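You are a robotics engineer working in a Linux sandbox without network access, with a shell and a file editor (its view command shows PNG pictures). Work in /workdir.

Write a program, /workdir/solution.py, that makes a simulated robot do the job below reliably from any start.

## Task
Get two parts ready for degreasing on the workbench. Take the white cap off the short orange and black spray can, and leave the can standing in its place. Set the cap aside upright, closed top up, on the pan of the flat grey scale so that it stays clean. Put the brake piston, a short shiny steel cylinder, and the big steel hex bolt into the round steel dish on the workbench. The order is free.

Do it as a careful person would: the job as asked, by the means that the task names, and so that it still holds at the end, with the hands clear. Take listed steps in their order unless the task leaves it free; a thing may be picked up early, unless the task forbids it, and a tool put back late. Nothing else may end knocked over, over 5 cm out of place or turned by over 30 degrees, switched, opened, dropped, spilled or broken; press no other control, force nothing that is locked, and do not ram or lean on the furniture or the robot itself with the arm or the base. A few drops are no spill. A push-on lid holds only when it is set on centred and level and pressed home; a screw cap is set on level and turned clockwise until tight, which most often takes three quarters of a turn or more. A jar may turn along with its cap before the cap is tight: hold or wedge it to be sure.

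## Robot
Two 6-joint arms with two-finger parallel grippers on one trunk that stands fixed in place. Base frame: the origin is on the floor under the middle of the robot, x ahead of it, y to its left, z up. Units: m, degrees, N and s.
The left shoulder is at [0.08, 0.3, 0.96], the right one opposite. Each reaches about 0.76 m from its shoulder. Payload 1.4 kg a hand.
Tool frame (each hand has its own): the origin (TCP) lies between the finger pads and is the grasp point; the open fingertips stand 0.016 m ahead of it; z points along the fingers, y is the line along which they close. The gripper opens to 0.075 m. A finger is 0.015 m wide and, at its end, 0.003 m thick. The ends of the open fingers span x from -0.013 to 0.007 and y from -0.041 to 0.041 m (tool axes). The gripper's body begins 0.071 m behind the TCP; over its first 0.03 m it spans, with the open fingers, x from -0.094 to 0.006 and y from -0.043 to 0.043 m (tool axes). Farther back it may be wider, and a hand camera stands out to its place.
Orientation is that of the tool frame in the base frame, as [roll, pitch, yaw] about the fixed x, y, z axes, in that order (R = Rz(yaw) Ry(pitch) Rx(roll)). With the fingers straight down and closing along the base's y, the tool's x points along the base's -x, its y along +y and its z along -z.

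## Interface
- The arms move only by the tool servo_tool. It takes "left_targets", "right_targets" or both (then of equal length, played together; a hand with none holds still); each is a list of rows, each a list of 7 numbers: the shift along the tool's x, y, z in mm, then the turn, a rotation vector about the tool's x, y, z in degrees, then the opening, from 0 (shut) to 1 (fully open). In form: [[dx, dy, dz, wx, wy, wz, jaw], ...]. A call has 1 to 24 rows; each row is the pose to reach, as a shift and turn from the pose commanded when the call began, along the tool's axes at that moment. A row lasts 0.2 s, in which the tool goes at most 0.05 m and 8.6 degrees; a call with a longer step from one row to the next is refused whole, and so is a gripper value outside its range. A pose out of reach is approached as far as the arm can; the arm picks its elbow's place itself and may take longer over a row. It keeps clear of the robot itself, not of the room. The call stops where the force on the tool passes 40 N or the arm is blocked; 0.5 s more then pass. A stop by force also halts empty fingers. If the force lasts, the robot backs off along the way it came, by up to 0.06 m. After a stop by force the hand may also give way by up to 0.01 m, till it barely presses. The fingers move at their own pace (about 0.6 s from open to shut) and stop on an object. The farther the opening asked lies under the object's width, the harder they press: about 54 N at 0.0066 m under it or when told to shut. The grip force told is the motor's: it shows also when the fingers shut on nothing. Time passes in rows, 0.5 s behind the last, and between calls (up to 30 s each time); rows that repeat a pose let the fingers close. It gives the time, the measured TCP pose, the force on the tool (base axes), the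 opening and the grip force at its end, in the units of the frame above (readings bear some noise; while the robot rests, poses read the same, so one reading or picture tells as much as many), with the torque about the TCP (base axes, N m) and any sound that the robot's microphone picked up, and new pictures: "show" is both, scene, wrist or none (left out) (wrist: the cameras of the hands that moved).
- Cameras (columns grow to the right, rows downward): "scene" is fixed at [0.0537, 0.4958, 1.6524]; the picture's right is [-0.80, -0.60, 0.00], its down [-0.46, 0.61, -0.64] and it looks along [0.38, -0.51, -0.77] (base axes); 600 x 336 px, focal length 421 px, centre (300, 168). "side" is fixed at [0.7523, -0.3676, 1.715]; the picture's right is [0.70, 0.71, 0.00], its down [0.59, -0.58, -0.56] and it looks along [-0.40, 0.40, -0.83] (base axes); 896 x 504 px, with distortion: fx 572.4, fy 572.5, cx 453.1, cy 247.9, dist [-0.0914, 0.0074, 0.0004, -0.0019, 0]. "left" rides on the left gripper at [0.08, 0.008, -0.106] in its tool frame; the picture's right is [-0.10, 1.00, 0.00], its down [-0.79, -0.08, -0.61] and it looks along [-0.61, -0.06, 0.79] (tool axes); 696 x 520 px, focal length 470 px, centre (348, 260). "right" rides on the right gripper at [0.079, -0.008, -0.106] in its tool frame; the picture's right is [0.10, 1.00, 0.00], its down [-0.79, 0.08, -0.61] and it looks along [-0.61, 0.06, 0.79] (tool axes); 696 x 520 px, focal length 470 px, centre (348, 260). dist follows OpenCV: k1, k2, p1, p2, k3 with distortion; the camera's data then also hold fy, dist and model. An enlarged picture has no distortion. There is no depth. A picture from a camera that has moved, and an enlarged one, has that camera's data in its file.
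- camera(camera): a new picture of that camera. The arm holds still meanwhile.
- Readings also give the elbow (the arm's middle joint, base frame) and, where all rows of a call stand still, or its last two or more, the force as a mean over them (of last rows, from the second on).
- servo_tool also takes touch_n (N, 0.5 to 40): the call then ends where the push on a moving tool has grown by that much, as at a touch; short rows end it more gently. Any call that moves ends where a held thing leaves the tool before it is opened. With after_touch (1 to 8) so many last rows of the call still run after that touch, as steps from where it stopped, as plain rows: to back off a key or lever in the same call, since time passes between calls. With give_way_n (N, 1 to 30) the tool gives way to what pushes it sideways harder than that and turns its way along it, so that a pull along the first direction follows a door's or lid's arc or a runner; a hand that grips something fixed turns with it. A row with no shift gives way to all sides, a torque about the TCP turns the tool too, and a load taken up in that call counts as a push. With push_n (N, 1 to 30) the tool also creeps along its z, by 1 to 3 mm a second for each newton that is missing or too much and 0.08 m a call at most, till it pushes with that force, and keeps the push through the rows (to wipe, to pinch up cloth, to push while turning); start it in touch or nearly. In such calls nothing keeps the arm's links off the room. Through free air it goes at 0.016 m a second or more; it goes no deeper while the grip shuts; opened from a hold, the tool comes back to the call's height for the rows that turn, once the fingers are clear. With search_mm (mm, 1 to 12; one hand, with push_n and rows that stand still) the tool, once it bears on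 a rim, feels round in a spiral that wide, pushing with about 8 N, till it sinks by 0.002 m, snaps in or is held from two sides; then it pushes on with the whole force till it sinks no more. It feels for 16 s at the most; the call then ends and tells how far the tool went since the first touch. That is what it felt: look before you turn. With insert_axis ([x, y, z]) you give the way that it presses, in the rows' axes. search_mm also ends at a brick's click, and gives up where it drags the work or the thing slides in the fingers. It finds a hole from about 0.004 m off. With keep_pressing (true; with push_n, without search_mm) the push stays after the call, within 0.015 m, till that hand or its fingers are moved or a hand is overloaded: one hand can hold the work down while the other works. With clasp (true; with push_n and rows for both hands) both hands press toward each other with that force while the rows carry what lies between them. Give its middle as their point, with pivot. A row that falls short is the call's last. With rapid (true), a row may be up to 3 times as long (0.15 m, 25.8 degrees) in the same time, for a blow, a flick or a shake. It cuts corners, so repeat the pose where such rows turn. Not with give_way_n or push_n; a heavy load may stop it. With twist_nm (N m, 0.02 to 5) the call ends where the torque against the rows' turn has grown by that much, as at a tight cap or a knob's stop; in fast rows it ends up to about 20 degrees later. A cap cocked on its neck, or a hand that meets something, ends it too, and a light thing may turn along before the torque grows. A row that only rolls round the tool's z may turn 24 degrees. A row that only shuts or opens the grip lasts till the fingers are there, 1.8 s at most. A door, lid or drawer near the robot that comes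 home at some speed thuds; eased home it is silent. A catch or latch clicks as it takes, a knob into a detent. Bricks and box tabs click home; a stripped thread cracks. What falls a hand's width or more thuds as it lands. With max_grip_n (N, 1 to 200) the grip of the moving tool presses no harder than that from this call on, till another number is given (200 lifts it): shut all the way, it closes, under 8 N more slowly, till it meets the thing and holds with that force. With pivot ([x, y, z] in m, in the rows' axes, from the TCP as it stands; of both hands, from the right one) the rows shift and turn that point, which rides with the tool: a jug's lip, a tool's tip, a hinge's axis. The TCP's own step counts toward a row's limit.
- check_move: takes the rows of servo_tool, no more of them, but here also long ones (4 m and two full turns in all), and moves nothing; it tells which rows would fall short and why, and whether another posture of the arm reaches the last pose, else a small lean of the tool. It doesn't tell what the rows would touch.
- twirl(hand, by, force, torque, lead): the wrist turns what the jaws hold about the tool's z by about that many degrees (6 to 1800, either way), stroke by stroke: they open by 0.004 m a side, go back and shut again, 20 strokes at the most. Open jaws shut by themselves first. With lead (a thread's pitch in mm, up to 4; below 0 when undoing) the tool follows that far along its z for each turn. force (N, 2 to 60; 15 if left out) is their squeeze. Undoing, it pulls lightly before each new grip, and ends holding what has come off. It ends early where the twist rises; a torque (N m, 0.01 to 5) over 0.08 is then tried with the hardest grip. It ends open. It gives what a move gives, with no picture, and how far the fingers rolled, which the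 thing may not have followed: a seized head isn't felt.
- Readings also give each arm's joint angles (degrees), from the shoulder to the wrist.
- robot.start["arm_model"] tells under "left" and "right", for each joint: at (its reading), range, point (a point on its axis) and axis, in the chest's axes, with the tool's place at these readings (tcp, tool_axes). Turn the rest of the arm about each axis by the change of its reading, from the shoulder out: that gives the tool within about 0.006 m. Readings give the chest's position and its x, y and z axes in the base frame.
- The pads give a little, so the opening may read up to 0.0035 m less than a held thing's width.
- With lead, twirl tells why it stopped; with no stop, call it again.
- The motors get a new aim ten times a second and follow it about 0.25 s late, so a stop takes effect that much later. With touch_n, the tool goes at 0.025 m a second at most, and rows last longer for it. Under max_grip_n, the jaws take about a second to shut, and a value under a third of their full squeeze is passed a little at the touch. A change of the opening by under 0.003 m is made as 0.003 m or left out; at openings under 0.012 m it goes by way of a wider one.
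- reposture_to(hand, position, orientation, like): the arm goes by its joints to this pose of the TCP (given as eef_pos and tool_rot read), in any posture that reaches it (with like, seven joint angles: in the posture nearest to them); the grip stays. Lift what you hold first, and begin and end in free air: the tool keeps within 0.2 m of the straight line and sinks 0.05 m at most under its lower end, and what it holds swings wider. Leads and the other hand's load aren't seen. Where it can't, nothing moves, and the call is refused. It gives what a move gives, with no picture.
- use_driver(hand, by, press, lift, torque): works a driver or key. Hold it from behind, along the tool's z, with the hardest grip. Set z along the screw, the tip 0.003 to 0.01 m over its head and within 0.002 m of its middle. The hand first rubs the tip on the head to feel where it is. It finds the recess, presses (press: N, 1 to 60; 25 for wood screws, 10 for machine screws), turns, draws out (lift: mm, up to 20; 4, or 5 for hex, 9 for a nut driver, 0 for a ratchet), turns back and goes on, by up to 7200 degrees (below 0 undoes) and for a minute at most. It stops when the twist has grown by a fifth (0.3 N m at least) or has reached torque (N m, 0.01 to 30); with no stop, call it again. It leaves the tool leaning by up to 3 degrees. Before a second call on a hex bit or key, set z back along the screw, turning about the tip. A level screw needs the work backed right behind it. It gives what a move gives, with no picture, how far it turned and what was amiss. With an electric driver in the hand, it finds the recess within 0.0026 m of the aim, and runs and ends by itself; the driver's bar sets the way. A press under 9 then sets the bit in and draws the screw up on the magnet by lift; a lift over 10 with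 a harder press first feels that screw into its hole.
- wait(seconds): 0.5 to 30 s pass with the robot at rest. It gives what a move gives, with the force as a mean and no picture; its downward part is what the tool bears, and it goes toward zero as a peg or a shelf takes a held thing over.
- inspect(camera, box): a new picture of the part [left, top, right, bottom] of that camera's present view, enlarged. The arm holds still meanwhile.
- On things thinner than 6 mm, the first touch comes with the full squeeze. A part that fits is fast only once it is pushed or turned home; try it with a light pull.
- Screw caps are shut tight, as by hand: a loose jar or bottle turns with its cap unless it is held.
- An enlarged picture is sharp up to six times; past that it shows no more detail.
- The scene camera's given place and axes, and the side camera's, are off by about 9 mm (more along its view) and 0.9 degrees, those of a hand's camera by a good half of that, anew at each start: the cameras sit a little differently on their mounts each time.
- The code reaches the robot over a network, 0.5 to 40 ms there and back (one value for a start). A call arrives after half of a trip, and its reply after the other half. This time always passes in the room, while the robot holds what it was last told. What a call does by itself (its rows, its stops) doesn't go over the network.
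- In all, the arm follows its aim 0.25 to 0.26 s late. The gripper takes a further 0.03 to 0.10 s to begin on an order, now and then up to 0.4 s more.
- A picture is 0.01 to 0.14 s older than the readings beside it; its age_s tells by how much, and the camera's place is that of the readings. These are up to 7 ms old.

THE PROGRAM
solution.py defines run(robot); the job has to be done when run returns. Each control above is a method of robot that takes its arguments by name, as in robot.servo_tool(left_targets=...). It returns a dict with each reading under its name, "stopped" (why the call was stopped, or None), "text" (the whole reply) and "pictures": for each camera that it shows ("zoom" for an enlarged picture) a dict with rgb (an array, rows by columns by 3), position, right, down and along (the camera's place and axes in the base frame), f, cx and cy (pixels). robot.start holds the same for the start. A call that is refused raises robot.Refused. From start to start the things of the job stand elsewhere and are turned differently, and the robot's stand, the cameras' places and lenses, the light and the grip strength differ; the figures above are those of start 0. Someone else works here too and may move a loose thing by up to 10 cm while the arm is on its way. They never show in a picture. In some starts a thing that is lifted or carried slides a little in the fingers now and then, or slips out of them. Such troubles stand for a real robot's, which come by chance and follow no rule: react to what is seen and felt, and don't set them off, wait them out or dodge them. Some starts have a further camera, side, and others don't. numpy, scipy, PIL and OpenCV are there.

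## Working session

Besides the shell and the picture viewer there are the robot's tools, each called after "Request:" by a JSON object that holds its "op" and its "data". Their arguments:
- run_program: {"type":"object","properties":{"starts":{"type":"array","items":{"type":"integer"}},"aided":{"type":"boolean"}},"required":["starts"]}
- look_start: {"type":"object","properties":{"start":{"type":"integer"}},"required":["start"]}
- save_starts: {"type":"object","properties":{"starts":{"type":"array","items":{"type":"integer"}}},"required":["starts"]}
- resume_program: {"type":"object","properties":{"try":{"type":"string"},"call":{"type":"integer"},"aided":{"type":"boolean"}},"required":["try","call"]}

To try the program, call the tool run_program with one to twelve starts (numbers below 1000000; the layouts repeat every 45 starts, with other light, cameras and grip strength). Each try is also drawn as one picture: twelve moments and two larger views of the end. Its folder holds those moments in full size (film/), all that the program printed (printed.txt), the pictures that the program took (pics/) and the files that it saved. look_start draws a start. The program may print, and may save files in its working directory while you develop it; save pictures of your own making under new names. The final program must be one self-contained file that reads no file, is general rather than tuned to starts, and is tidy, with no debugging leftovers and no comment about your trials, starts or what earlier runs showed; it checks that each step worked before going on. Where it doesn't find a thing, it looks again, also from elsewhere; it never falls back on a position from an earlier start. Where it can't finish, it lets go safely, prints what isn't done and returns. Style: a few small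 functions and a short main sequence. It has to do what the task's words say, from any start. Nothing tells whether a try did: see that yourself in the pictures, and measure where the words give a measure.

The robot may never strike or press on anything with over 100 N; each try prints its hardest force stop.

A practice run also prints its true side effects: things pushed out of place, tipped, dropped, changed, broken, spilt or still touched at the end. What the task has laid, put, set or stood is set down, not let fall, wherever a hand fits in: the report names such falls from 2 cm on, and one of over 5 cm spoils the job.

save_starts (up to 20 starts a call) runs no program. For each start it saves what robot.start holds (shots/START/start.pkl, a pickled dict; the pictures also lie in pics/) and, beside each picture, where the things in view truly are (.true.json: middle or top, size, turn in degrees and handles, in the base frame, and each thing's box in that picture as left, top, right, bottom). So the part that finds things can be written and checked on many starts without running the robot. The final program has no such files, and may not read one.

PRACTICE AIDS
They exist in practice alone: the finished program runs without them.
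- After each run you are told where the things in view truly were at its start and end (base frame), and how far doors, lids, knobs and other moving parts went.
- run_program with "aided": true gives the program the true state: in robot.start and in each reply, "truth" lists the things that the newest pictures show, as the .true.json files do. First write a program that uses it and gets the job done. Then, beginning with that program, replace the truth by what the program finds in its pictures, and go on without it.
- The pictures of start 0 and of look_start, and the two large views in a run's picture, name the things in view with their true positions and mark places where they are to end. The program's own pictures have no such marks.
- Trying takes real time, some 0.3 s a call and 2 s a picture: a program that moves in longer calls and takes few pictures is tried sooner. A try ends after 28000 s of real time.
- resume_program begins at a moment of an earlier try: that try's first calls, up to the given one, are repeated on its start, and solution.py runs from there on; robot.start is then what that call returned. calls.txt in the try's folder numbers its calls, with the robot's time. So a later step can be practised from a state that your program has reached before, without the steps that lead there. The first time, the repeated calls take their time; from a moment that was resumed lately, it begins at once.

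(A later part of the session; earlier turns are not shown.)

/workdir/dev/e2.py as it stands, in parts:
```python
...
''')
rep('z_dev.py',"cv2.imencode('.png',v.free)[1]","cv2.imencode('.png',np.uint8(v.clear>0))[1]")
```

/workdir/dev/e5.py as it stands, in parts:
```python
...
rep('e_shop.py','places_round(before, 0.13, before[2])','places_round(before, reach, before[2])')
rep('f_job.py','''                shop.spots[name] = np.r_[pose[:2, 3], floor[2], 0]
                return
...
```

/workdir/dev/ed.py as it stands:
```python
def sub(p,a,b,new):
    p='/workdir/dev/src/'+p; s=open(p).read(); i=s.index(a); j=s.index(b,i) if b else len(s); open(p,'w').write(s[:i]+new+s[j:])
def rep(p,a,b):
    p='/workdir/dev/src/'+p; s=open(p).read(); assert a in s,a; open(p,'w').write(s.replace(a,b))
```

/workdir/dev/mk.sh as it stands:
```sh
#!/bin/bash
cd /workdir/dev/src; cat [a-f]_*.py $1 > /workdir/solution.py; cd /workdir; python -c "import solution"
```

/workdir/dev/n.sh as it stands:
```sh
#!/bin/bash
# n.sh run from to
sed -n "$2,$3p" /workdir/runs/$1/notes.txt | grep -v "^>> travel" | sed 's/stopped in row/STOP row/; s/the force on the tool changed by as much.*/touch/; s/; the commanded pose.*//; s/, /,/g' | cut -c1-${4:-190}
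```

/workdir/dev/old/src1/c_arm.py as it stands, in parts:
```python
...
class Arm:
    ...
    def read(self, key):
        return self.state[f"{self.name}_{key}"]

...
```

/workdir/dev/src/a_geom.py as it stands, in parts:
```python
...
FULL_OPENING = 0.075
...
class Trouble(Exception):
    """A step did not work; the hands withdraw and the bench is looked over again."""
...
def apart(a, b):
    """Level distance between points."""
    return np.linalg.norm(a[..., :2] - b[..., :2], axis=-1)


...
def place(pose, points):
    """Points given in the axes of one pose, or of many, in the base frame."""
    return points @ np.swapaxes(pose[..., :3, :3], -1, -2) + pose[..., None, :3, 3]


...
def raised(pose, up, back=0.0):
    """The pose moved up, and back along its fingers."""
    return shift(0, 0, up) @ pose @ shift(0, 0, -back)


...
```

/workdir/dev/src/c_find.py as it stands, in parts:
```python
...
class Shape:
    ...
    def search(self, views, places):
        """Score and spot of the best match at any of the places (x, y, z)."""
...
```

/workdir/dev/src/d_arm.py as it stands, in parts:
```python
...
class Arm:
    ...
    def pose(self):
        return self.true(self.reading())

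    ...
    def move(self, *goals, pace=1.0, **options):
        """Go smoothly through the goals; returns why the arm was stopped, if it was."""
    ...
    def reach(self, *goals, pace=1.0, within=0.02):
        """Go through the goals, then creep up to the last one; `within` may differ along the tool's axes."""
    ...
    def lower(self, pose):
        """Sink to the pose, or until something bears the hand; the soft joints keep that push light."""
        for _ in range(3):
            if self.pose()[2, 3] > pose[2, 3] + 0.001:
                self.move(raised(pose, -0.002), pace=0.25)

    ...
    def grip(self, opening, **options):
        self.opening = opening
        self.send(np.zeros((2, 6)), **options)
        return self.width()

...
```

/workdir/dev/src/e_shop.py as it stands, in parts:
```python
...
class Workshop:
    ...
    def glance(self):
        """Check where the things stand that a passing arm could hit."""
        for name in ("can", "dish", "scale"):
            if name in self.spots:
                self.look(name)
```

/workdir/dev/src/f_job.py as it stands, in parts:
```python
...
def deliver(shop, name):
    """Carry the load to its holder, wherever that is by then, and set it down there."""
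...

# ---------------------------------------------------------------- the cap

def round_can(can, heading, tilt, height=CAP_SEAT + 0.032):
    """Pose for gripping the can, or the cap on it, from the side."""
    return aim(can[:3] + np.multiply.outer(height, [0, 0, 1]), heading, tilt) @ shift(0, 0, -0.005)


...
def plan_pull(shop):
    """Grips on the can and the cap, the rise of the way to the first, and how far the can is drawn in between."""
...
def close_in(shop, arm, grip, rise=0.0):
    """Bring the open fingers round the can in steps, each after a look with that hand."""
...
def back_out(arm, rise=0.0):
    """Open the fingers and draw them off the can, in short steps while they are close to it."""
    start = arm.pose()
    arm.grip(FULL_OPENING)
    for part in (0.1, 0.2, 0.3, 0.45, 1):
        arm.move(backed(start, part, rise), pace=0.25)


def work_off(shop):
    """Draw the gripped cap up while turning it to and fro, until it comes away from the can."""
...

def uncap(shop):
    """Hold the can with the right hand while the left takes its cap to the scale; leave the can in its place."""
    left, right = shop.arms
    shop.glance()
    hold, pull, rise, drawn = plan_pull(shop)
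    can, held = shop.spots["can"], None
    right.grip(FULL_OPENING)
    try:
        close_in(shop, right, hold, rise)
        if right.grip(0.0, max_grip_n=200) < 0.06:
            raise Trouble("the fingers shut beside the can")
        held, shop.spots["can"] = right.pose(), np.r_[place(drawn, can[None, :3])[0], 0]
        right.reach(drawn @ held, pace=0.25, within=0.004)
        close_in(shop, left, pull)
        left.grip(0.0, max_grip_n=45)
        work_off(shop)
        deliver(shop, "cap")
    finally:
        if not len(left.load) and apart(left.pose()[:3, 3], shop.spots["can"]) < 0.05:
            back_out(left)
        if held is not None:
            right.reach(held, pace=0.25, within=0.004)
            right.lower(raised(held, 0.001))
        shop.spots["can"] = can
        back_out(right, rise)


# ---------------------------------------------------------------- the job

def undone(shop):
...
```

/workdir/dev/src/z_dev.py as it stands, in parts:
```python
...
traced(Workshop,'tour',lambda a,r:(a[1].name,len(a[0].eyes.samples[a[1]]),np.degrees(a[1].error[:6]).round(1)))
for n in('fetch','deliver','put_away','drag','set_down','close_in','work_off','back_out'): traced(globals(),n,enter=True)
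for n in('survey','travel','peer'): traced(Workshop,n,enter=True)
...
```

Request:
{"op": "run_program", "data": {"starts": [68,69,70,71,73,74], "aided": true}}

```text
start 68: the program ran to its end; ended at 367 s after 299 calls; force stops 0; side effects: none; picture: runs/039_start68/film.png
truly, at the start (base frame, m): small capped brake cleaner can middle [0.559, 0.097, 0.931], turned 122.0 degrees; lid middle [0.559, 0.097, 1.003], turned 122.0 degrees; scale pan top [0.67, 0.25, 0.883], turned -90.0 degrees; brake piston middle [0.532, -0.137, 0.865], turned -114.0 degrees; steel parts dish middle [0.705, -0.218, 0.871], turned -3.0 degrees; M10 hex bolt middle [0.689, -0.082, 0.858], turned 107.0 degrees; parts scale middle [0.645, 0.25, 0.866], turned -90.0 degrees; sponge middle [0.83, -0.305, 0.866]; brake cleaner can middle [0.82, 0.265, 0.996], turned -90.0 degrees; copper paste tin middle [0.825, 0.16, 0.863], turned -90.0 degrees
truly, at the end (base frame, m): small capped brake cleaner can middle [0.55, 0.1, 0.931], turned 124.0 degrees; lid middle [0.677, 0.252, 0.906], turned 158.0 degrees; scale pan top [0.67, 0.25, 0.883], turned -90.0 degrees; brake piston middle [0.68, -0.221, 0.879], turned -133.0 degrees; steel parts dish middle [0.705, -0.218, 0.871], turned -3.0 degrees; M10 hex bolt middle [0.711, -0.218, 0.872], turned 95.0 degrees; scale tare key middle [0.57, 0.197, 0.879], slid to -0.0 (shut 0.0, open 0.002)
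truly, parts that move: scale tare key slides from 0 (shut) to 2 (open) mm: -0 at the start, -0 to -0 on the way, -0 at the end; middle workbench drawer slides from 0 (shut) to 685 (open) mm: 0 at the start, 0 to 0 on the way, 0 at the end; bench can spray button slides from 0 (shut) to 3 (open) mm: -0 at the start, -0 to -0 on the way, -0 at the end; left workbench drawer slides from 0 (shut) to 685 (open) mm: 0 at the start, 0 to 0 on the way, 0 at the end; bronze bush slides from 0 (shut) to 26 (open) mm: 0 at the start, 0 to 0 on the way, 0 at the end
Starting over: the cap does not come off

start 69: the simulator could not run this start; take another

start 70: the program ran to its end; ended at 243 s after 209 calls; force stops 0; side effects: none; picture: runs/039_start70/film.png
truly, at the start (base frame, m): small capped brake cleaner can middle [0.54, 0.056, 0.931], turned -109.0 degrees; lid middle [0.54, 0.056, 1.003], turned -109.0 degrees; scale pan top [0.47, 0.25, 0.883], turned -90.0 degrees; brake piston middle [0.357, 0.046, 0.865], turned -124.0 degrees; steel parts dish middle [0.457, -0.29, 0.871], turned -152.0 degrees; M10 hex bolt middle [0.5, -0.111, 0.858], turned 59.0 degrees; scale tare key middle [0.37, 0.197, 0.879], slid to -0.0 (shut 0.0, open 0.002); parts scale middle [0.445, 0.25, 0.866], turned -90.0 degrees; sponge middle [0.63, -0.305, 0.866]; brake cleaner can middle [0.62, 0.265, 0.996], turned -90.0 degrees; copper paste tin middle [0.625, 0.16, 0.863], turned -90.0 degrees; left workbench drawer middle [0.625, 0.289, 0.724], slid to 0.0 (shut 0.0, open 0.685); middle workbench drawer middle [0.625, -0.15, 0.724], slid to 0.0 (shut 0.0, open 0.685); brake disc middle [0.67, -0.47, 0.852], turned -90.0 degrees; bench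 can spray button middle [0.62, 0.265, 1.153], slid to -0.0 (shut 0.0, open 0.003); wire brush middle [0.725, -0.21, 0.87], turned -90.0 degrees
truly, at the end (base frame, m): small capped brake cleaner can middle [0.537, 0.059, 0.931], turned -111.0 degrees; lid middle [0.477, 0.238, 0.906], turned -82.0 degrees; scale pan top [0.47, 0.25, 0.883], turned -90.0 degrees; brake piston middle [0.434, -0.269, 0.879], turned 178.0 degrees; steel parts dish middle [0.457, -0.29, 0.871], turned -152.0 degrees; M10 hex bolt middle [0.473, -0.303, 0.872], turned 7.0 degrees; scale tare key middle [0.37, 0.197, 0.879], slid to -0.0 (shut 0.0, open 0.002); parts scale middle [0.445, 0.25, 0.866], turned -90.0 degrees; brake cleaner can middle [0.62, 0.265, 0.996], turned -90.0 degrees; bench can spray button middle [0.62, 0.265, 1.153], slid to -0.0 (shut 0.0, open 0.003)
truly, parts that move: scale tare key slides from 0 (shut) to 2 (open) mm: -0 at the start, -0 to -0 on the way, -0 at the end; left workbench drawer slides from 0 (shut) to 685 (open) mm: 0 at the start, 0 to 0 on the way, 0 at the end; middle workbench drawer slides from 0 (shut) to 685 (open) mm: 0 at the start, 0 to 0 on the way, 0 at the end; bench can spray button slides from 0 (shut) to 3 (open) mm: -0 at the start, -0 to -0 on the way, -0 at the end; bronze bush slides from 0 (shut) to 26 (open) mm: 0 at the start, 0 to 0 on the way, 0 at the end

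start 71: the program ran to its end; ended at 227 s after 192 calls; force stops 0; side effects: none; picture: runs/039_start71/film.png
truly, at the start (base frame, m): small capped brake cleaner can middle [0.437, 0.041, 0.931], turned -153.0 degrees; lid middle [0.437, 0.041, 1.003], turned -153.0 degrees; scale pan top [0.52, 0.25, 0.883], turned -90.0 degrees; brake piston middle [0.588, -0.027, 0.865], turned 62.0 degrees; steel parts dish middle [0.421, -0.279, 0.871], turned 2.0 degrees; M10 hex bolt middle [0.679, -0.134, 0.858], turned -21.0 degrees; scale tare key middle [0.42, 0.197, 0.879], slid to -0.0 (shut 0.0, open 0.002); parts scale middle [0.495, 0.25, 0.866], turned -90.0 degrees; sponge middle [0.68, -0.305, 0.866]; brake cleaner can middle [0.67, 0.265, 0.996], turned -90.0 degrees; copper paste tin middle [0.675, 0.16, 0.863], turned -90.0 degrees; left workbench drawer middle [0.675, 0.289, 0.724], slid to 0.0 (shut 0.0, open 0.685); middle workbench drawer middle [0.675, -0.15, 0.724], slid to 0.0 (shut 0.0, open 0.685); brake disc middle [0.72, -0.47, 0.852], turned -90.0 degrees
truly, at the end (base frame, m): small capped brake cleaner can middle [0.432, 0.04, 0.931], turned -153.0 degrees; lid middle [0.522, 0.246, 0.906], turned -118.0 degrees; scale pan top [0.52, 0.25, 0.883], turned -90.0 degrees; brake piston middle [0.445, -0.256, 0.879], turned 85.0 degrees; steel parts dish middle [0.421, -0.279, 0.871], turned 2.0 degrees; M10 hex bolt middle [0.403, -0.286, 0.872], turned -35.0 degrees; scale tare key middle [0.42, 0.197, 0.879], slid to -0.0 (shut 0.0, open 0.002); parts scale middle [0.495, 0.25, 0.866], turned -90.0 degrees
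truly, parts that move: scale tare key slides from 0 (shut) to 2 (open) mm: -0 at the start, -0 to -0 on the way, -0 at the end; left workbench drawer slides from 0 (shut) to 685 (open) mm: 0 at the start, 0 to 0 on the way, 0 at the end; middle workbench drawer slides from 0 (shut) to 685 (open) mm: 0 at the start, 0 to 0 on the way, 0 at the end; bench can spray button slides from 0 (shut) to 3 (open) mm: -0 at the start, -0 to -0 on the way, -0 at the end; right workbench drawer slides from 0 (shut) to 685 (open) mm: 0 at the start, 0 to 0 on the way, 0 at the end; bath timer dial turns from 0 (shut) to 90 (open) degrees: 0 at the start, 0 to 0 on the way, 0 at the end; bronze bush slides from 0 (shut) to 26 (open) mm: 0 at the start, 0 to 0 on the way, 0 at the end

start 73: the program ran to its end; ended at 232 s after 197 calls; force stops 0; side effects: none; picture: runs/039_start73/film.png
truly, at the start (base frame, m): small capped brake cleaner can middle [0.649, 0.025, 0.931], turned 142.0 degrees; lid middle [0.649, 0.025, 1.003], turned 142.0 degrees; scale pan top [0.52, 0.3, 0.883], turned -90.0 degrees; brake piston middle [0.413, 0.03, 0.865], turned 0.0 degrees; steel parts dish middle [0.475, -0.245, 0.871], turned -55.0 degrees; M10 hex bolt middle [0.659, -0.147, 0.858], turned 95.0 degrees; scale tare key middle [0.42, 0.247, 0.879], slid to -0.0 (shut 0.0, open 0.002); parts scale middle [0.495, 0.3, 0.866], turned -90.0 degrees; sponge middle [0.68, -0.255, 0.866]; brake cleaner can middle [0.67, 0.315, 0.996], turned -90.0 degrees; copper paste tin middle [0.675, 0.21, 0.863], turned -90.0 degrees; left workbench drawer middle [0.675, 0.339, 0.724], slid to 0.0 (shut 0.0, open 0.685); brake disc middle [0.72, -0.42, 0.852], turned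 -90.0 degrees; middle workbench drawer middle [0.675, -0.1, 0.724], slid to 0.0 (shut 0.0, open 0.685)
truly, at the end (base frame, m): small capped brake cleaner can middle [0.643, 0.026, 0.931], turned 143.0 degrees; lid middle [0.515, 0.308, 0.906], turned -106.0 degrees; scale pan top [0.52, 0.3, 0.883], turned -90.0 degrees; brake piston middle [0.449, -0.256, 0.879], turned -35.0 degrees; steel parts dish middle [0.475, -0.245, 0.871], turned -55.0 degrees; M10 hex bolt middle [0.498, -0.239, 0.872], turned -67.0 degrees; scale tare key middle [0.42, 0.247, 0.879], slid to -0.0 (shut 0.0, open 0.002); parts scale middle [0.495, 0.3, 0.866], turned -90.0 degrees; brake cleaner can middle [0.67, 0.315, 0.996], turned -90.0 degrees
truly, parts that move: scale tare key slides from 0 (shut) to 2 (open) mm: -0 at the start, -0 to -0 on the way, -0 at the end; left workbench drawer slides from 0 (shut) to 685 (open) mm: 0 at the start, 0 to 0 on the way, 0 at the end; middle workbench drawer slides from 0 (shut) to 685 (open) mm: 0 at the start, 0 to 0 on the way, 0 at the end; bench can spray button slides from 0 (shut) to 3 (open) mm: -0 at the start, -0 to -0 on the way, -0 at the end; right workbench drawer slides from 0 (shut) to 685 (open) mm: 0 at the start, 0 to 0 on the way, 0 at the end; bath timer dial turns from 0 (shut) to 90 (open) degrees: 0 at the start, 0 to 0 on the way, 0 at the end

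start 74: the program ran to its end; ended at 311 s after 252 calls; force stops 0; side effects: none; picture: runs/039_start74/film.png
truly, at the start (base frame, m): small capped brake cleaner can middle [0.532, 0.229, 0.931], turned -114.0 degrees; lid middle [0.532, 0.229, 1.003], turned -114.0 degrees; scale pan top [0.52, 0.4, 0.883], turned -90.0 degrees; brake piston middle [0.446, 0.191, 0.865], turned -17.0 degrees; steel parts dish middle [0.539, -0.191, 0.871], turned 1.0 degrees; M10 hex bolt middle [0.618, -0.059, 0.858], turned -147.0 degrees; scale tare key middle [0.42, 0.347, 0.879], slid to -0.0 (shut 0.0, open 0.002); parts scale middle [0.495, 0.4, 0.866], turned -90.0 degrees; sponge middle [0.68, -0.155, 0.866]; brake disc middle [0.72, -0.32, 0.852], turned -90.0 degrees; right workbench drawer middle [0.675, -0.439, 0.724], slid to 0.0 (shut 0.0, open 0.685); measuring jug middle [0.68, -0.52, 0.922], turned -90.0 degrees; copper paste tin middle [0.675, 0.31, 0.863], turned -90.0 degrees; brake cleaner can middle [0.67, 0.415, 0.996], turned -90.0 degrees; wire brush middle [0.775, -0.06, 0.87], turned -90.0 degrees; left workbench drawer middle [0.675, 0.439, 0.724], slid to 0.0 (shut 0.0, open 0.685)
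truly, at the end (base frame, m): small capped brake cleaner can middle [0.518, 0.218, 0.931], turned -141.0 degrees; lid middle [0.517, 0.398, 0.906], turned -103.0 degrees; scale pan top [0.52, 0.4, 0.883], turned -90.0 degrees; brake piston middle [0.515, -0.203, 0.879], turned -42.0 degrees; steel parts dish middle [0.539, -0.191, 0.871], turned 1.0 degrees; M10 hex bolt middle [0.556, -0.18, 0.872], turned 131.0 degrees; scale tare key middle [0.42, 0.347, 0.879], slid to -0.0 (shut 0.0, open 0.002); parts scale middle [0.495, 0.4, 0.866], turned -90.0 degrees
truly, parts that move: scale tare key slides from 0 (shut) to 2 (open) mm: -0 at the start, -0 to -0 on the way, -0 at the end; right workbench drawer slides from 0 (shut) to 685 (open) mm: 0 at the start, 0 to 0 on the way, 0 at the end; left workbench drawer slides from 0 (shut) to 685 (open) mm: 0 at the start, 0 to 0 on the way, 0 at the end; middle workbench drawer slides from 0 (shut) to 685 (open) mm: 0 at the start, 0 to 0 on the way, 0 at the end; bench can spray button slides from 0 (shut) to 3 (open) mm: -0 at the start, -0 to -0 on the way, -0 at the end; bronze bush slides from 0 (shut) to 26 (open) mm: 0 at the start, 0 to 0 on the way, 0 at the end
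Starting over: the right hand was stopped: stopped in row 4 (right hand): the held thing left the tool; the commanded pose is now the measured one
Starting over: the right hand was stopped: stopped in row 4 (right hand): the arm was blocked; the commanded pose is now the measured one
```

```bash
cd /workdir/dev; python sm.py 039
```

```text
039_start68 || S ca.74 ta.68 sc.74 di.79 caC.70 piD.30 pi.67 ToD.35 To.54 boD.33 bo.48 | PISTON pick0.8 l.68 deli0.8 l.88 | BOLT pick0.1 drag0.3 DRAG l.57 l.56 pick0.3 l.57 deli0.3 l.17 LOOK:boD.34 | CAP pull0.8 L212 STOP L215 in work_off the cap does not come off || S ca.71 ta.63 sc.75 di.77 caC.63 piD.66 boD.40 | CAP pull0.8 deli1.0 l.53 || S ca.65 ta.63 sc.69 di.77 caC.21 caP.74 piD.62 boD.41 #299
039_start70 || S ca.70 ta.66 sc.66 di.76 caC.66 piD.30 pi.71 boD.18 bo.47 | PISTON pick0.9 l.03 LOOK:pi.57 pick0.9 l.56 deli1.0 l.88 | BOLT pick0.9 l.52 deli1.0 l.56 | CAP pull0.8 deli1.0 l.63 || S ca.63 ta.64 sc.60 di.74 caC.17 caP.74 piD.95 boD.54 #209
039_start71 || S ca.72 ta.38 sc.76 di.80 caC.69 piD.43 pi.68 ToD.28 To.44 boD.21 bo.47 | PISTON pick0.8 l.68 deli1.0 l.91 | BOLT pick0.7 l.36 deli1.0 l.20 | CAP pull1.0 deli1.0 l.56 || S ca.78 ta.47 sc.72 di.83 caC.20 caP.76 piD.85 boD.44 #192
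039_start73 || S ca.65 ta.67 sc.69 di.80 caC.59 caP.13 ca.29 piD.30 pi.74 boD.23 bo.50 | PISTON pick0.9 l.71 deli1.0 l.79 | BOLT pick0.4 l.58 deli0.9 l.12 LOOK:boD.37 | CAP pull0.5 deli1.0 l.64 || S ca.69 ta.66 sc.64 di.79 caC.31 caP.73 piD.86 boD.45 #197
039_start74 || S ca.67 ta.60 sc.75 di.81 caC.65 piD.29 pi.83 boD.20 bo.50 | PISTON pick0.8 l.69 L64 STOP L66 in fetch the right hand was stopped: stopped in row 4 (right hand): the held th L66 STOP || S ca.69 ta.55 sc.78 di.82 caC.67 piD.29 pi.85 boD.19 bo.50 | PISTON pick0.8 l.04 LOOK:pi.72 pick0.9 l.68 deli1.0 l.85 | BOLT pick0.8 l.47 deli1.0 l.11 LOOK:boD.47 | CAP pull0.5 deli1.0 l.27 L293 STOP L295 in fetch the right hand was stopped: stopped in row 4 (right hand): the arm was L295 STOP || S ca.68 ta.55 sc.73 di.83 caC.23 caP.72 piD.77 boD.38 #252
```

```bash
cd /workdir/dev; ./n.sh 039_start68 178 232 215; echo; grep -n "TRUE can" ../runs/039_start74/notes.txt
```

```text
   #131 172.2 r 1 r [1.0,1.5,-0.1,-0.0,-0.0,0.2,1.0]  -> (0.5646 0.0966 0.9468) F (-2.5 -1.8 0.8) w 0.0729  
refine (? (0.7314 [0.5605,0.0871,0.8509,0.0]) moved [-1.2,-4.0,-3.9,0.0] sight 0.75) [132 0.1s]
   #133 173.1 r 1 r [4.0,1.6,-3.0,0.1,-0.0,-0.1,1.0]  -> (0.5609 0.0937 0.9362) F (4.1 1.7 0.5) w 0.0729  
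   #134 174.2 r 2 r [-7.0,-2.0,-2.3,0.4,-0.6,-1.3,1.0]  -> (0.5619 0.0929 0.9356) F (11.1 4.4 -2.0) w 0.0729  
   #135 174.9 r 1 r [-7.7,-1.1,-1.6,0.0,-0.2,-0.4,1.0]  -> (0.561 0.0944 0.9385) F (6.9 2.4 -2.2) w 0.0729  
   #136 175.7 r 1 r [-4.6,-2.0,-2.4,0.1,-0.2,-0.3,1.0]  -> (0.5629 0.0927 0.9452) F (0.5 0.3 -2.6) w 0.0729  
   #137 176.9 r 2 r [0.0,0.0,0.0,0.0,0.0,0.0,0.0] {'max_grip_n': 200} -> (0.5632 0.0924 0.9459) F (-1.9 -0.3 0.0) w 0.0654  
      TRUE can [0.557,0.097,0.931] yaw 122.0 tilt 0
      TRUE cap [0.557,0.097,1.003] yaw 122.0 tilt 0
   #138 178.2 r 4 r [0.5,21.7,-3.7,0.0,0.0,-0.0,0.0]  -> (0.5454 0.0863 0.9461) F (7.6 2.6 0.3) w 0.0654  
      TRUE can [0.541,0.089,0.931] yaw 122.0 tilt 1
      TRUE cap [0.54,0.089,1.003] yaw 122.0 tilt 1
   #139 179.0 r 1 r [-0.2,3.9,2.6,0.2,0.0,0.1,0.0]  -> (0.5437 0.086 0.9461) F (3.9 0.3 0.4) w 0.0654  
>> close_in  left [-80.5379,66.0]
   #140 183.9 l 22 r [-247.1,-225.5,116.7,63.5,-34.8,67.7,1.0]  -> (0.5263 0.1575 1.0436) F (2.6 1.7 2.3) w 0.075  
      TRUE can [0.539,0.088,0.931] yaw 121.0 tilt 0
refine (? (0.71 [0.5397,0.0809,0.8536,0.0]) moved [0.7,-8.1,3.6,0.0] sight 0.75) [141 0.1s]
   #142 185.6 l 5 r [-7.0,-0.2,33.2,0.5,-0.5,0.1,1.0]  -> (0.5317 0.123 1.0408) F (-0.1 0.6 2.8) w 0.075  
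   #143 186.3 l 1 r [5.2,0.5,0.2,-0.3,0.9,-0.9,1.0]  -> (0.5326 0.1245 1.0354) F (-7.6 0.1 -1.5) w 0.075  
refine (? (0.68 [0.5407,0.0809,0.8531,0.0]) moved [1.0,0.0,-0.5,0.0] sight 0.75) [144 0.1s]
   #145 187.7 l 3 r [-0.4,0.5,24.2,-0.2,0.0,-0.1,1.0]  -> (0.5374 0.1027 1.0273) F (0.0 2.1 0.6) w 0.075  
refine (? (0.599 [0.5393,0.0854,0.8502,0.0]) moved [-1.4,4.5,-2.9,0.0] sight 0.75) [146 0.1s]
   #147 188.9 l 3 r [5.4,-1.5,18.4,0.1,-0.2,0.2,1.0]  -> (0.5402 0.0888 1.0147) F (0.1 0.7 1.0) w 0.075  
refine (? (0.5716 [0.5386,0.0876,0.8502,0.0]) moved [-0.8,2.2,0.0,0.0] sight 0.7333) [148 0.1s]
   #149 189.8 l 1 r [0.7,-1.3,-1.8,0.0,-0.2,0.0,1.0]  -> (0.5401 0.0897 1.0107) F (1.4 -0.7 1.4) w 0.075  
   #150 190.5 l 1 r [-3.3,-1.1,-2.6,0.1,-0.2,0.2,1.0]  -> (0.54 0.0904 1.0109) F (5.3 -0.4 1.2) w 0.075  
      TRUE cap [0.538,0.088,1.003] yaw 121.0 tilt 0
   #151 191.3 l 1 r [-3.4,-1.1,-1.9,0.2,-0.2,0.3,1.0]  -> (0.539 0.0899 1.0107) F (4.9 0.6 1.0) w 0.075  
   #152 192.1 l 1 r [-3.4,-0.0,-2.2,-0.0,-0.0,0.4,1.0]  -> (0.5368 0.0903 1.0098) F (-1.8 -0.9 -2.3) w 0.075  
   #153 192.9 l 1 r [-4.4,2.1,-1.9,-0.4,-0.3,0.7,1.0]  -> (0.5369 0.0915 1.0141) F (2.0 -0.5 -0.7) w 0.075  
   #154 193.6 l 1 r [-1.0,1.5,1.0,-0.4,-0.4,0.2,1.0]  -> (0.5388 0.0903 1.017) F (0.2 -0.3 -2.0) w 0.075  
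   #155 194.8 l 2 r [0.0,0.0,0.0,0.0,0.0,0.0,0.0] {'max_grip_n': 45} -> (0.5404 0.0901 1.0185) F (2.0 0.5 0.4) w 0.0651  
>> work_off 
   #156 199.1 l 11 r [-23.6,2.7,-11.3,-11.1,0.7,-4.9,0.0]  -> (0.5365 0.089 1.0434) F (-0.8 -0.5 -0.5) w 0.0 STOP row 11 (left hand): the held thing left the tool
      TRUE can [0.536,0.089,0.931] yaw 121.0 tilt 1
      TRUE cap [0.537,0.09,1.003] yaw 128.0 tilt 1
!! TROUBLE in work_off the cap does not come off
>> back_out left
   #157 200.4 l 2 r [0.0,0.0,0.0,0.0,0.0,0.0,1.0]  -> (0.5366 0.0891 1.0434) F (-1.1 0.0 0.2) w 0.0747  
   #158 201.4 l 2 r [0.0,0.0,-7.0,0.0,0.0,0.0,1.0]  -> (0.5367 0.0938 1.0428) F (5.3 -1.8 -0.1) w 0.0747  
   #159 202.3 l 2 r [-2.3,-1.5,-10.3,0.1,-0.2,0.3,1.0]  -> (0.5332 0.1015 1.0493) F (0.0 -1.9 -0.8) w 0.0747  
   #160 203.3 l 2 r [0.4,-1.4,-6.9,0.1,0.2,0.1,1.0]  -> (0.5294 0.107 1.049) F (2.8 -0.7 0.4) w 0.0747  
   #161 204.2 l 2 r [-2.2,0.4,-11.5,-0.2,-0.1,-0.2,1.0]  -> (0.5247 0.1167 1.0555) F (5.7 -0.5 1.3) w 0.0747  
   #162 206.0 l 6 r [-0.0,1.7,-37.6,0.0,0.2,0.2,1.0]  -> (0.5116 0.1484 1.0653) F (-0.1 -0.6 -2.6) w 0.0747  
   #163 207.3 r 4 r [-1.7,-22.1,6.0,-0.3,-0.1,-1.0,0.0]  -> (0.5589 0.0934 0.9457) F (-7.5 -3.5 -0.8) w 0.0654  
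      TRUE can [0.552,0.098,0.931] yaw 122.0 tilt 1
      TRUE cap [0.553,0.098,1.003] yaw 129.0 tilt 1
   #164 208.1 r 1 r [-0.0,-4.3,-1.0,0.2,-0.4,-0.9,0.0]  -> (0.5614 0.0936 0.9452) F (-9.2 -3.0 1.0) w 0.0654  
      TRUE can [0.555,0.098,0.931] yaw 122.0 tilt 0
      TRUE cap [0.555,0.098,1.003] yaw 129.0 tilt 0
>> back_out right 0.0144
   #165 210.1 r 2 r [0.0,0.0,0.0,0.0,0.0,0.0,1.0]  -> (0.5603 0.0947 0.9455) F (2.0 0.3 -0.8) w 0.075  
   #166 211.0 r 2 r [-0.9,-0.9,-8.3,0.2,0.4,-0.0,1.0]  -> (0.5653 0.0886 0.9466) F (3.6 2.9 0.3) w 0.075  
   #167 212.0 r 2 r [-2.5,4.1,-9.4,-0.3,1.0,0.9,1.0]  -> (0.5621 0.0765 0.9421) F (-6.4 -1.4 -1.2) w 0.075  

1:      TRUE can [0.532, 0.229, 0.931] yaw -114.0 tilt 0
230:      TRUE can [0.53, 0.229, 0.931] yaw -114.0 tilt 0
251:      TRUE can [0.523, 0.23, 0.932] yaw -113.0 tilt 1
254:      TRUE can [0.527, 0.236, 0.951] yaw -115.0 tilt 2
257:      TRUE can [0.522, 0.233, 0.961] yaw -112.0 tilt 2
260:      TRUE can [0.531, 0.234, 0.931] yaw -108.0 tilt 0
294:      TRUE can [0.528, 0.236, 0.931] yaw -107.0 tilt 1
304:      TRUE can [0.518, 0.218, 0.931] yaw -141.0 tilt 0
```

```bash
cd /workdir/dev; ./n.sh 039_start74 208 305 200 | grep -v "TRUE cap\|refine (\(dish\|scale\)"
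```

```text
plan (plan_pull [81.4816,82.1793,0.0977,-64.6024,64.7987,0.0365,0.0] [0.47,2.14,5.94,1.0,0.71,0.93,3.66,0.96]) [156 5.6s]
   #157 202.4 r 2 r [0.0,0.0,0.0,0.0,0.0,0.0,1.0]  -> (0.2222 -0.3307 1.051) F (1.2 -0.1 2.6) w 0.0746  
>> close_in  right [81.4816,82.1793,0.0977] 0.0365
   #158 207.7 r 24 r [-172.4,533.6,118.3,-71.6,-40.7,-58.8,1.0]  -> (0.5089 0.1607 1.0181) F (4.3 2.5 2.1) w 0.0746  
refine (? (0.7417 [0.5291,0.2358,0.8526,0.0]) moved [1.0,8.0,2.6,0.0] sight 0.9667) [159 0.1s]
   #160 209.4 r 5 r [5.1,1.5,37.2,-0.1,-3.8,-0.6,1.0]  -> (0.5118 0.1953 1.0028) F (-6.0 -5.1 -0.5) w 0.0746  
   #161 210.1 r 1 r [-0.4,-2.3,-0.1,0.4,0.0,0.1,1.0]  -> (0.5146 0.1962 1.0041) F (-6.1 -6.1 -1.3) w 0.0746  
refine (? (0.7461 [0.5279,0.2334,0.8502,0.0]) moved [-1.2,-2.5,-2.4,0.0] sight 0.9833) [162 0.1s]
   #163 211.6 r 4 r [14.0,3.9,22.5,0.1,-3.4,0.4,1.0]  -> (0.5165 0.2144 0.9874) F (-6.3 -5.8 0.4) w 0.0746  
   #164 212.3 r 1 r [1.4,1.4,1.3,-0.1,-0.0,0.2,1.0]  -> (0.5155 0.216 0.9842) F (-11.1 -8.7 0.1) w 0.0746  
refine (? (0.7606 [0.5281,0.2312,0.8512,0.0]) moved [0.1,-2.3,1.0,0.0] sight 1.0) [165 0.1s]
   #166 213.6 r 3 r [8.1,1.2,18.8,0.2,-3.3,0.0,1.0]  -> (0.5169 0.2337 0.9734) F (-7.3 -6.5 0.9) w 0.0746  
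   #167 214.3 r 1 r [-0.1,-1.1,-0.2,0.2,-0.2,-0.1,1.0]  -> (0.518 0.2337 0.9732) F (-7.1 -6.1 0.6) w 0.0746  
refine (? (0.6887 [0.5286,0.2266,0.8464,0.0]) moved [0.4,-4.6,-4.9,0.0] sight 0.85) [168 0.1s]
   #169 215.2 r 1 r [4.9,-0.8,-4.5,0.1,-0.0,-0.1,1.0]  -> (0.5186 0.2321 0.9666) F (2.8 2.9 -0.1) w 0.0746  
   #170 215.9 r 1 r [-1.8,-0.5,-3.6,-0.1,-0.1,-0.2,1.0]  -> (0.5183 0.2298 0.9592) F (5.2 5.6 -0.6) w 0.0746  
   #171 216.9 r 2 r [-9.3,-1.0,-1.9,-0.2,-0.4,-0.4,1.0]  -> (0.5177 0.2281 0.9627) F (-3.9 -2.6 -0.6) w 0.0746  
   #172 217.6 r 1 r [-6.0,-1.1,0.2,0.0,-0.3,-0.1,1.0]  -> (0.5175 0.2278 0.9649) F (-0.7 0.0 -2.7) w 0.0746  
   #173 218.4 r 1 r [-3.8,-1.0,0.7,0.0,-0.3,-0.2,1.0]  -> (0.5183 0.2289 0.9717) F (4.8 4.4 -3.1) w 0.0746  
   #174 219.5 r 2 r [0.0,0.0,0.0,0.0,0.0,0.0,0.0] {'max_grip_n': 200} -> (0.5185 0.2283 0.9714) F (1.5 -0.9 -0.8) w 0.0655  
      TRUE can [0.53,0.229,0.931] yaw -114.0 tilt 0
   #175 220.2 r 1 r [-0.0,0.0,-0.0,-0.0,-0.0,0.0,0.0]  -> (0.5185 0.2283 0.9714) F (-0.6 1.0 0.4) w 0.0655  
>> close_in  left [-64.6024,64.7987]
   #176 224.6 l 19 r [-253.0,-90.3,96.2,53.8,-34.4,53.8,1.0]  -> (0.499 0.285 1.0459) F (-1.9 -1.1 -0.9) w 0.0749  
refine (? (0.6574 [0.5302,0.2256,0.8476,0.0]) moved [2.1,-2.1,-2.4,0.0] sight 0.75) [177 0.1s]
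   #178 226.0 l 4 r [1.4,6.8,26.8,0.0,-0.4,0.3,1.0]  -> (0.517 0.2692 1.039) F (0.7 0.6 1.8) w 0.0749  
   #179 226.7 l 1 r [4.9,-3.1,4.1,0.4,0.8,-1.0,1.0]  -> (0.5149 0.2658 1.0323) F (-0.9 0.1 0.8) w 0.0749  
refine (? (0.6632 [0.53,0.2239,0.8476,0.0]) moved [-0.2,-1.8,0.0,0.0] sight 0.7833) [180 0.1s]
   #181 228.2 l 4 r [0.2,-0.1,24.9,-0.3,0.5,0.1,1.0]  -> (0.5242 0.2448 1.0177) F (2.5 2.4 2.1) w 0.0749  
   #182 228.9 l 1 r [-3.5,-0.4,-2.1,-0.3,-0.2,0.6,1.0]  -> (0.524 0.2448 1.0171) F (2.8 1.7 -0.8) w 0.0749  
   #183 229.7 l 1 r [-4.1,-0.3,-2.2,-0.3,-0.2,0.5,1.0]  -> (0.5241 0.2446 1.0197) F (-1.5 0.0 -1.4) w 0.0749  
refine (? (0.6038 [0.5283,0.2273,0.8447,0.0]) moved [-1.7,3.4,-2.9,0.0] sight 0.7833) [184 0.1s]
   #185 231.0 l 3 r [3.2,0.4,17.3,-0.1,0.1,0.1,1.0]  -> (0.5298 0.2327 1.0145) F (6.3 4.1 2.1) w 0.0749  
   #186 231.7 l 1 r [4.0,-0.0,3.1,0.2,0.3,-0.4,1.0]  -> (0.5303 0.2306 1.011) F (3.0 1.3 1.2) w 0.0749  
refine (? (0.5185 [0.5271,0.2295,0.8452,0.0]) moved [-1.2,2.2,0.4,0.0] sight 0.75) [187 0.1s]
   #188 232.6 l 1 r [2.3,0.1,-2.7,0.4,-0.2,-0.1,1.0]  -> (0.5292 0.2334 1.0088) F (-4.1 -2.0 0.1) w 0.0749  
   #189 233.7 l 2 r [0.0,0.0,0.0,0.0,0.0,0.0,0.0] {'max_grip_n': 45} -> (0.53 0.2341 1.0092) F (0.5 -0.7 0.3) w 0.065  
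>> work_off 
   #190 236.4 l 11 r [-20.2,0.0,-10.0,-10.6,0.5,-5.0,0.0]  -> (0.5258 0.2337 1.0094) F (-1.2 1.5 -4.4) w 0.0648  
      TRUE can [0.523,0.23,0.932] yaw -113.0 tilt 1
   #191 239.1 l 11 r [-24.5,-1.7,-12.4,10.4,-0.1,5.4,0.0]  -> (0.5296 0.2377 1.0312) F (-3.3 -4.0 -8.0) w 0.0648  
      TRUE can [0.527,0.236,0.951] yaw -115.0 tilt 2
   #192 241.9 l 11 r [-19.5,-0.4,-11.7,-10.2,0.3,-5.9,0.0]  -> (0.5249 0.2391 1.0411) F (6.1 1.9 -5.2) w 0.0646  
      TRUE can [0.522,0.233,0.961] yaw -112.0 tilt 2
   #193 245.1 l 11 r [-23.7,-2.4,-13.7,10.1,0.3,6.0,0.0]  -> (0.5247 0.2361 1.1088) F (-4.4 -1.9 -3.8) w 0.0646  (heard: pop)
      TRUE can [0.531,0.234,0.931] yaw -108.0 tilt 0
   #194 246.6 l 5 r [32.7,4.9,-18.3,-0.2,-1.4,0.1,0.0]  -> (0.5179 0.266 1.0847) F (8.8 3.8 3.2) w 0.0646  
>> deliver  cap
refine (can (0.5876 [0.5272,0.2323,0.85,0.0]) moved [-1.0,4.5,0.0,0.0] sight 0.9545) [195 0.0s]
plan (deliver [-62.6039,0.0,0.0] [0.98,1.0,1.0]) [197 1.0s]
minimise (travel [0.0002,0.0,0.0444,0.0083]) [197 1.0s]
   #198 251.0 l 8 r [162.3,62.1,-52.8,-12.5,-0.7,-6.6,0.0]  -> (0.5201 0.3977 0.9669) F (1.7 1.7 2.1) w 0.0646  
   #199 251.7 l 1 r [6.9,0.0,4.4,0.3,0.2,-0.8,0.0]  -> (0.521 0.3965 0.9583) F (-0.9 -0.1 1.0) w 0.0646  
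   #202 253.1 l 3 r [27.8,2.2,9.8,-0.5,0.0,-0.0,0.0]  -> (0.5203 0.3974 0.9281) F (-1.3 -0.1 0.6) w 0.0646  
>> set_down left
   #204 254.3 l 3 r [15.4,1.4,5.2,0.0,0.3,0.1,0.0]  -> (0.5201 0.3982 0.919) F (0.6 1.8 3.1) w 0.0646  
   #205 255.2 l 2 r [6.8,0.7,2.1,0.2,0.4,0.0,0.0]  -> (0.52 0.3978 0.9189) F (-3.6 -2.9 4.2) w 0.0646  
   #206 256.1 l 2 r [6.9,1.0,1.7,-0.4,1.0,-0.4,0.0]  -> (0.5206 0.397 0.9183) F (-1.6 0.9 6.6) w 0.0646  
   #207 257.3 l 2 r [0.0,0.0,0.0,0.0,0.0,0.0,1.0]  -> (0.5189 0.4004 0.9019) F (0.5 1.5 2.2) w 0.0749  
   #208 259.4 l 8 r [-53.9,-2.7,-25.7,0.0,0.0,-0.0,1.0]  -> (0.5179 0.3992 0.9449) F (2.4 2.6 -0.9) w 0.0749  
   #209 260.5 l 3 r [-15.1,0.8,-7.6,-0.7,-0.5,1.1,1.0]  -> (0.5186 0.4006 0.962) F (-2.3 -3.2 -3.5) w 0.0749  
refine (cap (0.2739 [0.5139,0.4017,0.883,0.0]) moved [-2.0,0.0,0.0,0.0] sight 0.7169) [211 0.0s]
   #212 262.2 r 5 r [30.9,3.5,0.0,-0.3,2.7,1.1,0.0]  -> (0.5181 0.2298 1.0009) F (-3.4 -2.4 4.5) w 0.0646  
   #213 263.8 r 5 r [29.4,2.7,-0.6,0.0,2.8,1.3,0.0]  -> (0.5179 0.2296 0.9993) F (-4.2 -2.3 8.9) w 0.0646  
   #214 265.3 r 5 r [27.8,2.5,-0.6,0.5,3.2,1.6,0.0]  -> (0.5173 0.2306 0.9979) F (-0.8 0.3 11.2) w 0.0646  
   #215 266.6 r 4 r [26.5,1.6,-1.6,0.6,3.4,1.8,0.0]  -> (0.5175 0.2305 0.9967) F (-2.3 -2.3 12.6) w 0.0646  
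   #216 268.4 r 4 r [25.3,1.7,-1.6,0.6,3.4,1.7,0.0]  -> (0.514 0.2317 1.0026) F (-4.1 -4.2 0.2) w 0.0646 STOP row 4 (right hand): the arm was blocked
      TRUE can [0.528,0.236,0.931] yaw -107.0 tilt 1
!! TROUBLE in fetch the right hand was stopped: STOP row 4 (right hand): the arm was blocked
   #217 269.4 l 2 r [0.0,0.0,0.0,0.0,0.0,0.0,1.0]  -> (0.519 0.4006 0.9627) F (-0.3 -0.1 -0.2) w 0.0749  (stops so far: 1)
   #218 270.5 r 2 r [0.0,0.0,0.0,0.0,0.0,0.0,1.0]  -> (0.514 0.2314 1.0009) F (-5.3 -4.9 0.1) w 0.0746  (stops so far: 1)
>> survey 
   #219 274.2 l 16 r [4.1,-277.9,-147.3,-42.8,35.8,-43.2,1.0]  -> (0.2254 0.3274 1.0381) F (1.6 0.3 1.7) w 0.0749  (stops so far: 1)
minimise (travel [0.001,0.22,0.0,0.0]) [219 0.9s]
   #220 280.4 r 24 r [-50.4,106.8,-530.6,65.7,42.0,40.7,1.0]  -> (0.3268 -0.2742 1.0386) F (1.1 0.0 -0.7) w 0.0746  (stops so far: 1)
      TRUE can [0.518,0.218,0.931] yaw -141.0 tilt 0
   #221 282.8 r 8 r [78.5,-36.0,-86.0,14.4,12.2,9.7,1.0]  -> (0.2166 -0.3264 1.0493) F (1.4 0.6 0.3) w 0.0746  (stops so far: 1)
```

```bash
cd /workdir/dev; cat > t_lift.py <<'E'
import glob,re,sys
for f in sorted(sum([glob.glob(f'../runs/{p}*/notes.txt') for p in sys.argv[1:]],[])):
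    L=open(f).read().split('\n'); C=[(eval(re.search(r'\[.*?\]',l)[0]),float(l.split('yaw')[1].split()[0]),int(l.split()[-1])) for l in L if 'TRUE can' in l]
    n=[]
    for i,l in enumerate(L):
        if l.startswith('>> work_off'): n.append(sum(' l 1' in x[:20] for x in L[i:i+60] if x.startswith('   #') and re.search(r' l 1\d r',x) and abs(eval(re.search(r'\[.*?\]',x)[0])[0])<40))
    if n: print(f.split('/')[2][:11],'pulls',n,'lift %.0f'%(1000*max(c[0][2]-.931 for c in C)),'tilt',max(c[2] for c in C),'yaw %.0f'%((C[-1][1]-C[0][1]+180)%360-180),end=' | ')
E
python t_lift.py 031 032 033 037 038 039; echo; grep -n "work_off" ../runs/039_start74/notes.txt; sed -n 186,192p ../runs/039_start74/calls.txt
```

```text
031_start14 pulls [3] lift 0 tilt 1 yaw 1 | 031_start18 pulls [2] lift 0 tilt 1 yaw 1 | 031_start19 pulls [5] lift 11 tilt 5 yaw 0 | 031_start21 pulls [5] lift 20 tilt 4 yaw -2 | 031_start25 pulls [5] lift 12 tilt 8 yaw -1 | 031_start9 pulls [2] lift 0 tilt 1 yaw 1 | 032_start27 pulls [2] lift 0 tilt 1 yaw 0 | 032_start45 pulls [2] lift 1 tilt 2 yaw 2 | 032_start49 pulls [1] lift 0 tilt 1 yaw 1 | 032_start50 pulls [4] lift 2 tilt 3 yaw 1 | 032_start51 pulls [4] lift 1 tilt 2 yaw 0 | 032_start53 pulls [3] lift 1 tilt 2 yaw 0 | 033_start46 pulls [3] lift 1 tilt 2 yaw 0 | 033_start47 pulls [5] lift 17 tilt 6 yaw -1 | 033_start48 pulls [2] lift 1 tilt 2 yaw 1 | 033_start52 pulls [2] lift 2 tilt 3 yaw 1 | 033_start54 pulls [3] lift 0 tilt 0 yaw 1 | 033_start55 pulls [5] lift 15 tilt 4 yaw 1 | 037_start56 pulls [2] lift 0 tilt 0 yaw 0 | 037_start57 pulls [2] lift 0 tilt 1 yaw 1 | 037_start58 pulls [3] lift 1 tilt 2 yaw 1 | 037_start59 pulls [3] lift 0 tilt 1 yaw 0 | 037_start60 pulls [3] lift 0 tilt 1 yaw -1 | 037_start61 pulls [1] lift 1 tilt 2 yaw 0 | 038_start62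 pulls [3] lift 19 tilt 7 yaw -1 | 038_start63 pulls [5] lift 16 tilt 4 yaw 1 | 038_start64 pulls [5] lift 12 tilt 5 yaw -1 | 038_start65 pulls [3] lift 1 tilt 2 yaw 0 | 038_start66 pulls [6] lift 15 tilt 4 yaw -1 | 038_start67 pulls [3] lift 1 tilt 3 yaw 1 | 039_start68 pulls [1, 2] lift 1 tilt 2 yaw 1 | 039_start70 pulls [4] lift 24 tilt 6 yaw -2 | 039_start71 pulls [4] lift 26 tilt 3 yaw 0 | 039_start73 pulls [3] lift 1 tilt 2 yaw 1 | 039_start74 pulls [5] lift 30 tilt 2 yaw -27 | 
249:>> work_off 
186 231.7 s servo_tool
187 231.7 s camera
188 232.6 s servo_tool
189 233.7 s servo_tool
190 236.4 s servo_tool
191 239.1 s servo_tool
192 241.9 s servo_tool
```

```bash
cd /workdir/dev; python - <<'E'
from ed import *
sub('f_job.py','def uncap(','\n# ---------------------------------------------------------------- the job','''def put_back(arm, held, pressed):
    """Ease off the can and slide it to where it was gripped, however it has slid in the fingers since."""
    slid = max(arm.pose()[2, 3] - held[2, 3], 0)
    arm.move(raised(arm.pose(), pressed + slid), pace=0.5)
    with suppress(Trouble):
        arm.reach(raised(held, slid), pace=0.25, within=0.004)
    arm.lower(raised(held, slid + 0.001))


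def uncap(shop):
    """Hold the can down with the right hand while the left takes its cap to the scale; leave the can in its place."""
    left, right = shop.arms
    shop.glance()
    hold, pull, rise, drawn = plan_pull(shop)
    can, held, pressed = shop.spots["can"], None, 0
    right.grip(FULL_OPENING)
    try:
        close_in(shop, right, hold, rise)
        if right.grip(0.0, max_grip_n=200) < 0.06:
            raise Trouble("the fingers shut beside the can")
        held, shop.spots["can"] = right.pose(), np.r_[place(drawn, can[None, :3])[0], 0]
        right.reach(drawn @ held, pace=0.25, within=0.004)
        pressed = 0 if right.move(raised(right.pose(), -HOLD_DOWN), pace=0.25) else HOLD_DOWN
        close_in(shop, left, pull)
        left.grip(0.0, max_grip_n=45)
        work_off(shop)
        deliver(shop, "cap")
    finally:
        if not len(left.load) and apart(left.pose()[:3, 3], shop.spots["can"]) < 0.05:
            back_out(left)
        if held is not None:
            put_back(right, held, pressed)
        shop.spots["can"] = can
        back_out(right, rise)

''')
rep('f_job.py','''# ---------------------------------------------------------------- the cap

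''','''# ---------------------------------------------------------------- the cap

HOLD_DOWN = 0.045       # aimed this far too low, the soft arm holds the can on the bench with some 10 N


''')
rep('z_dev.py',"'work_off','back_out'): traced","'work_off','back_out','put_back'): traced")
E
./mk.sh z_dev.py
```

```text
(no output)
```

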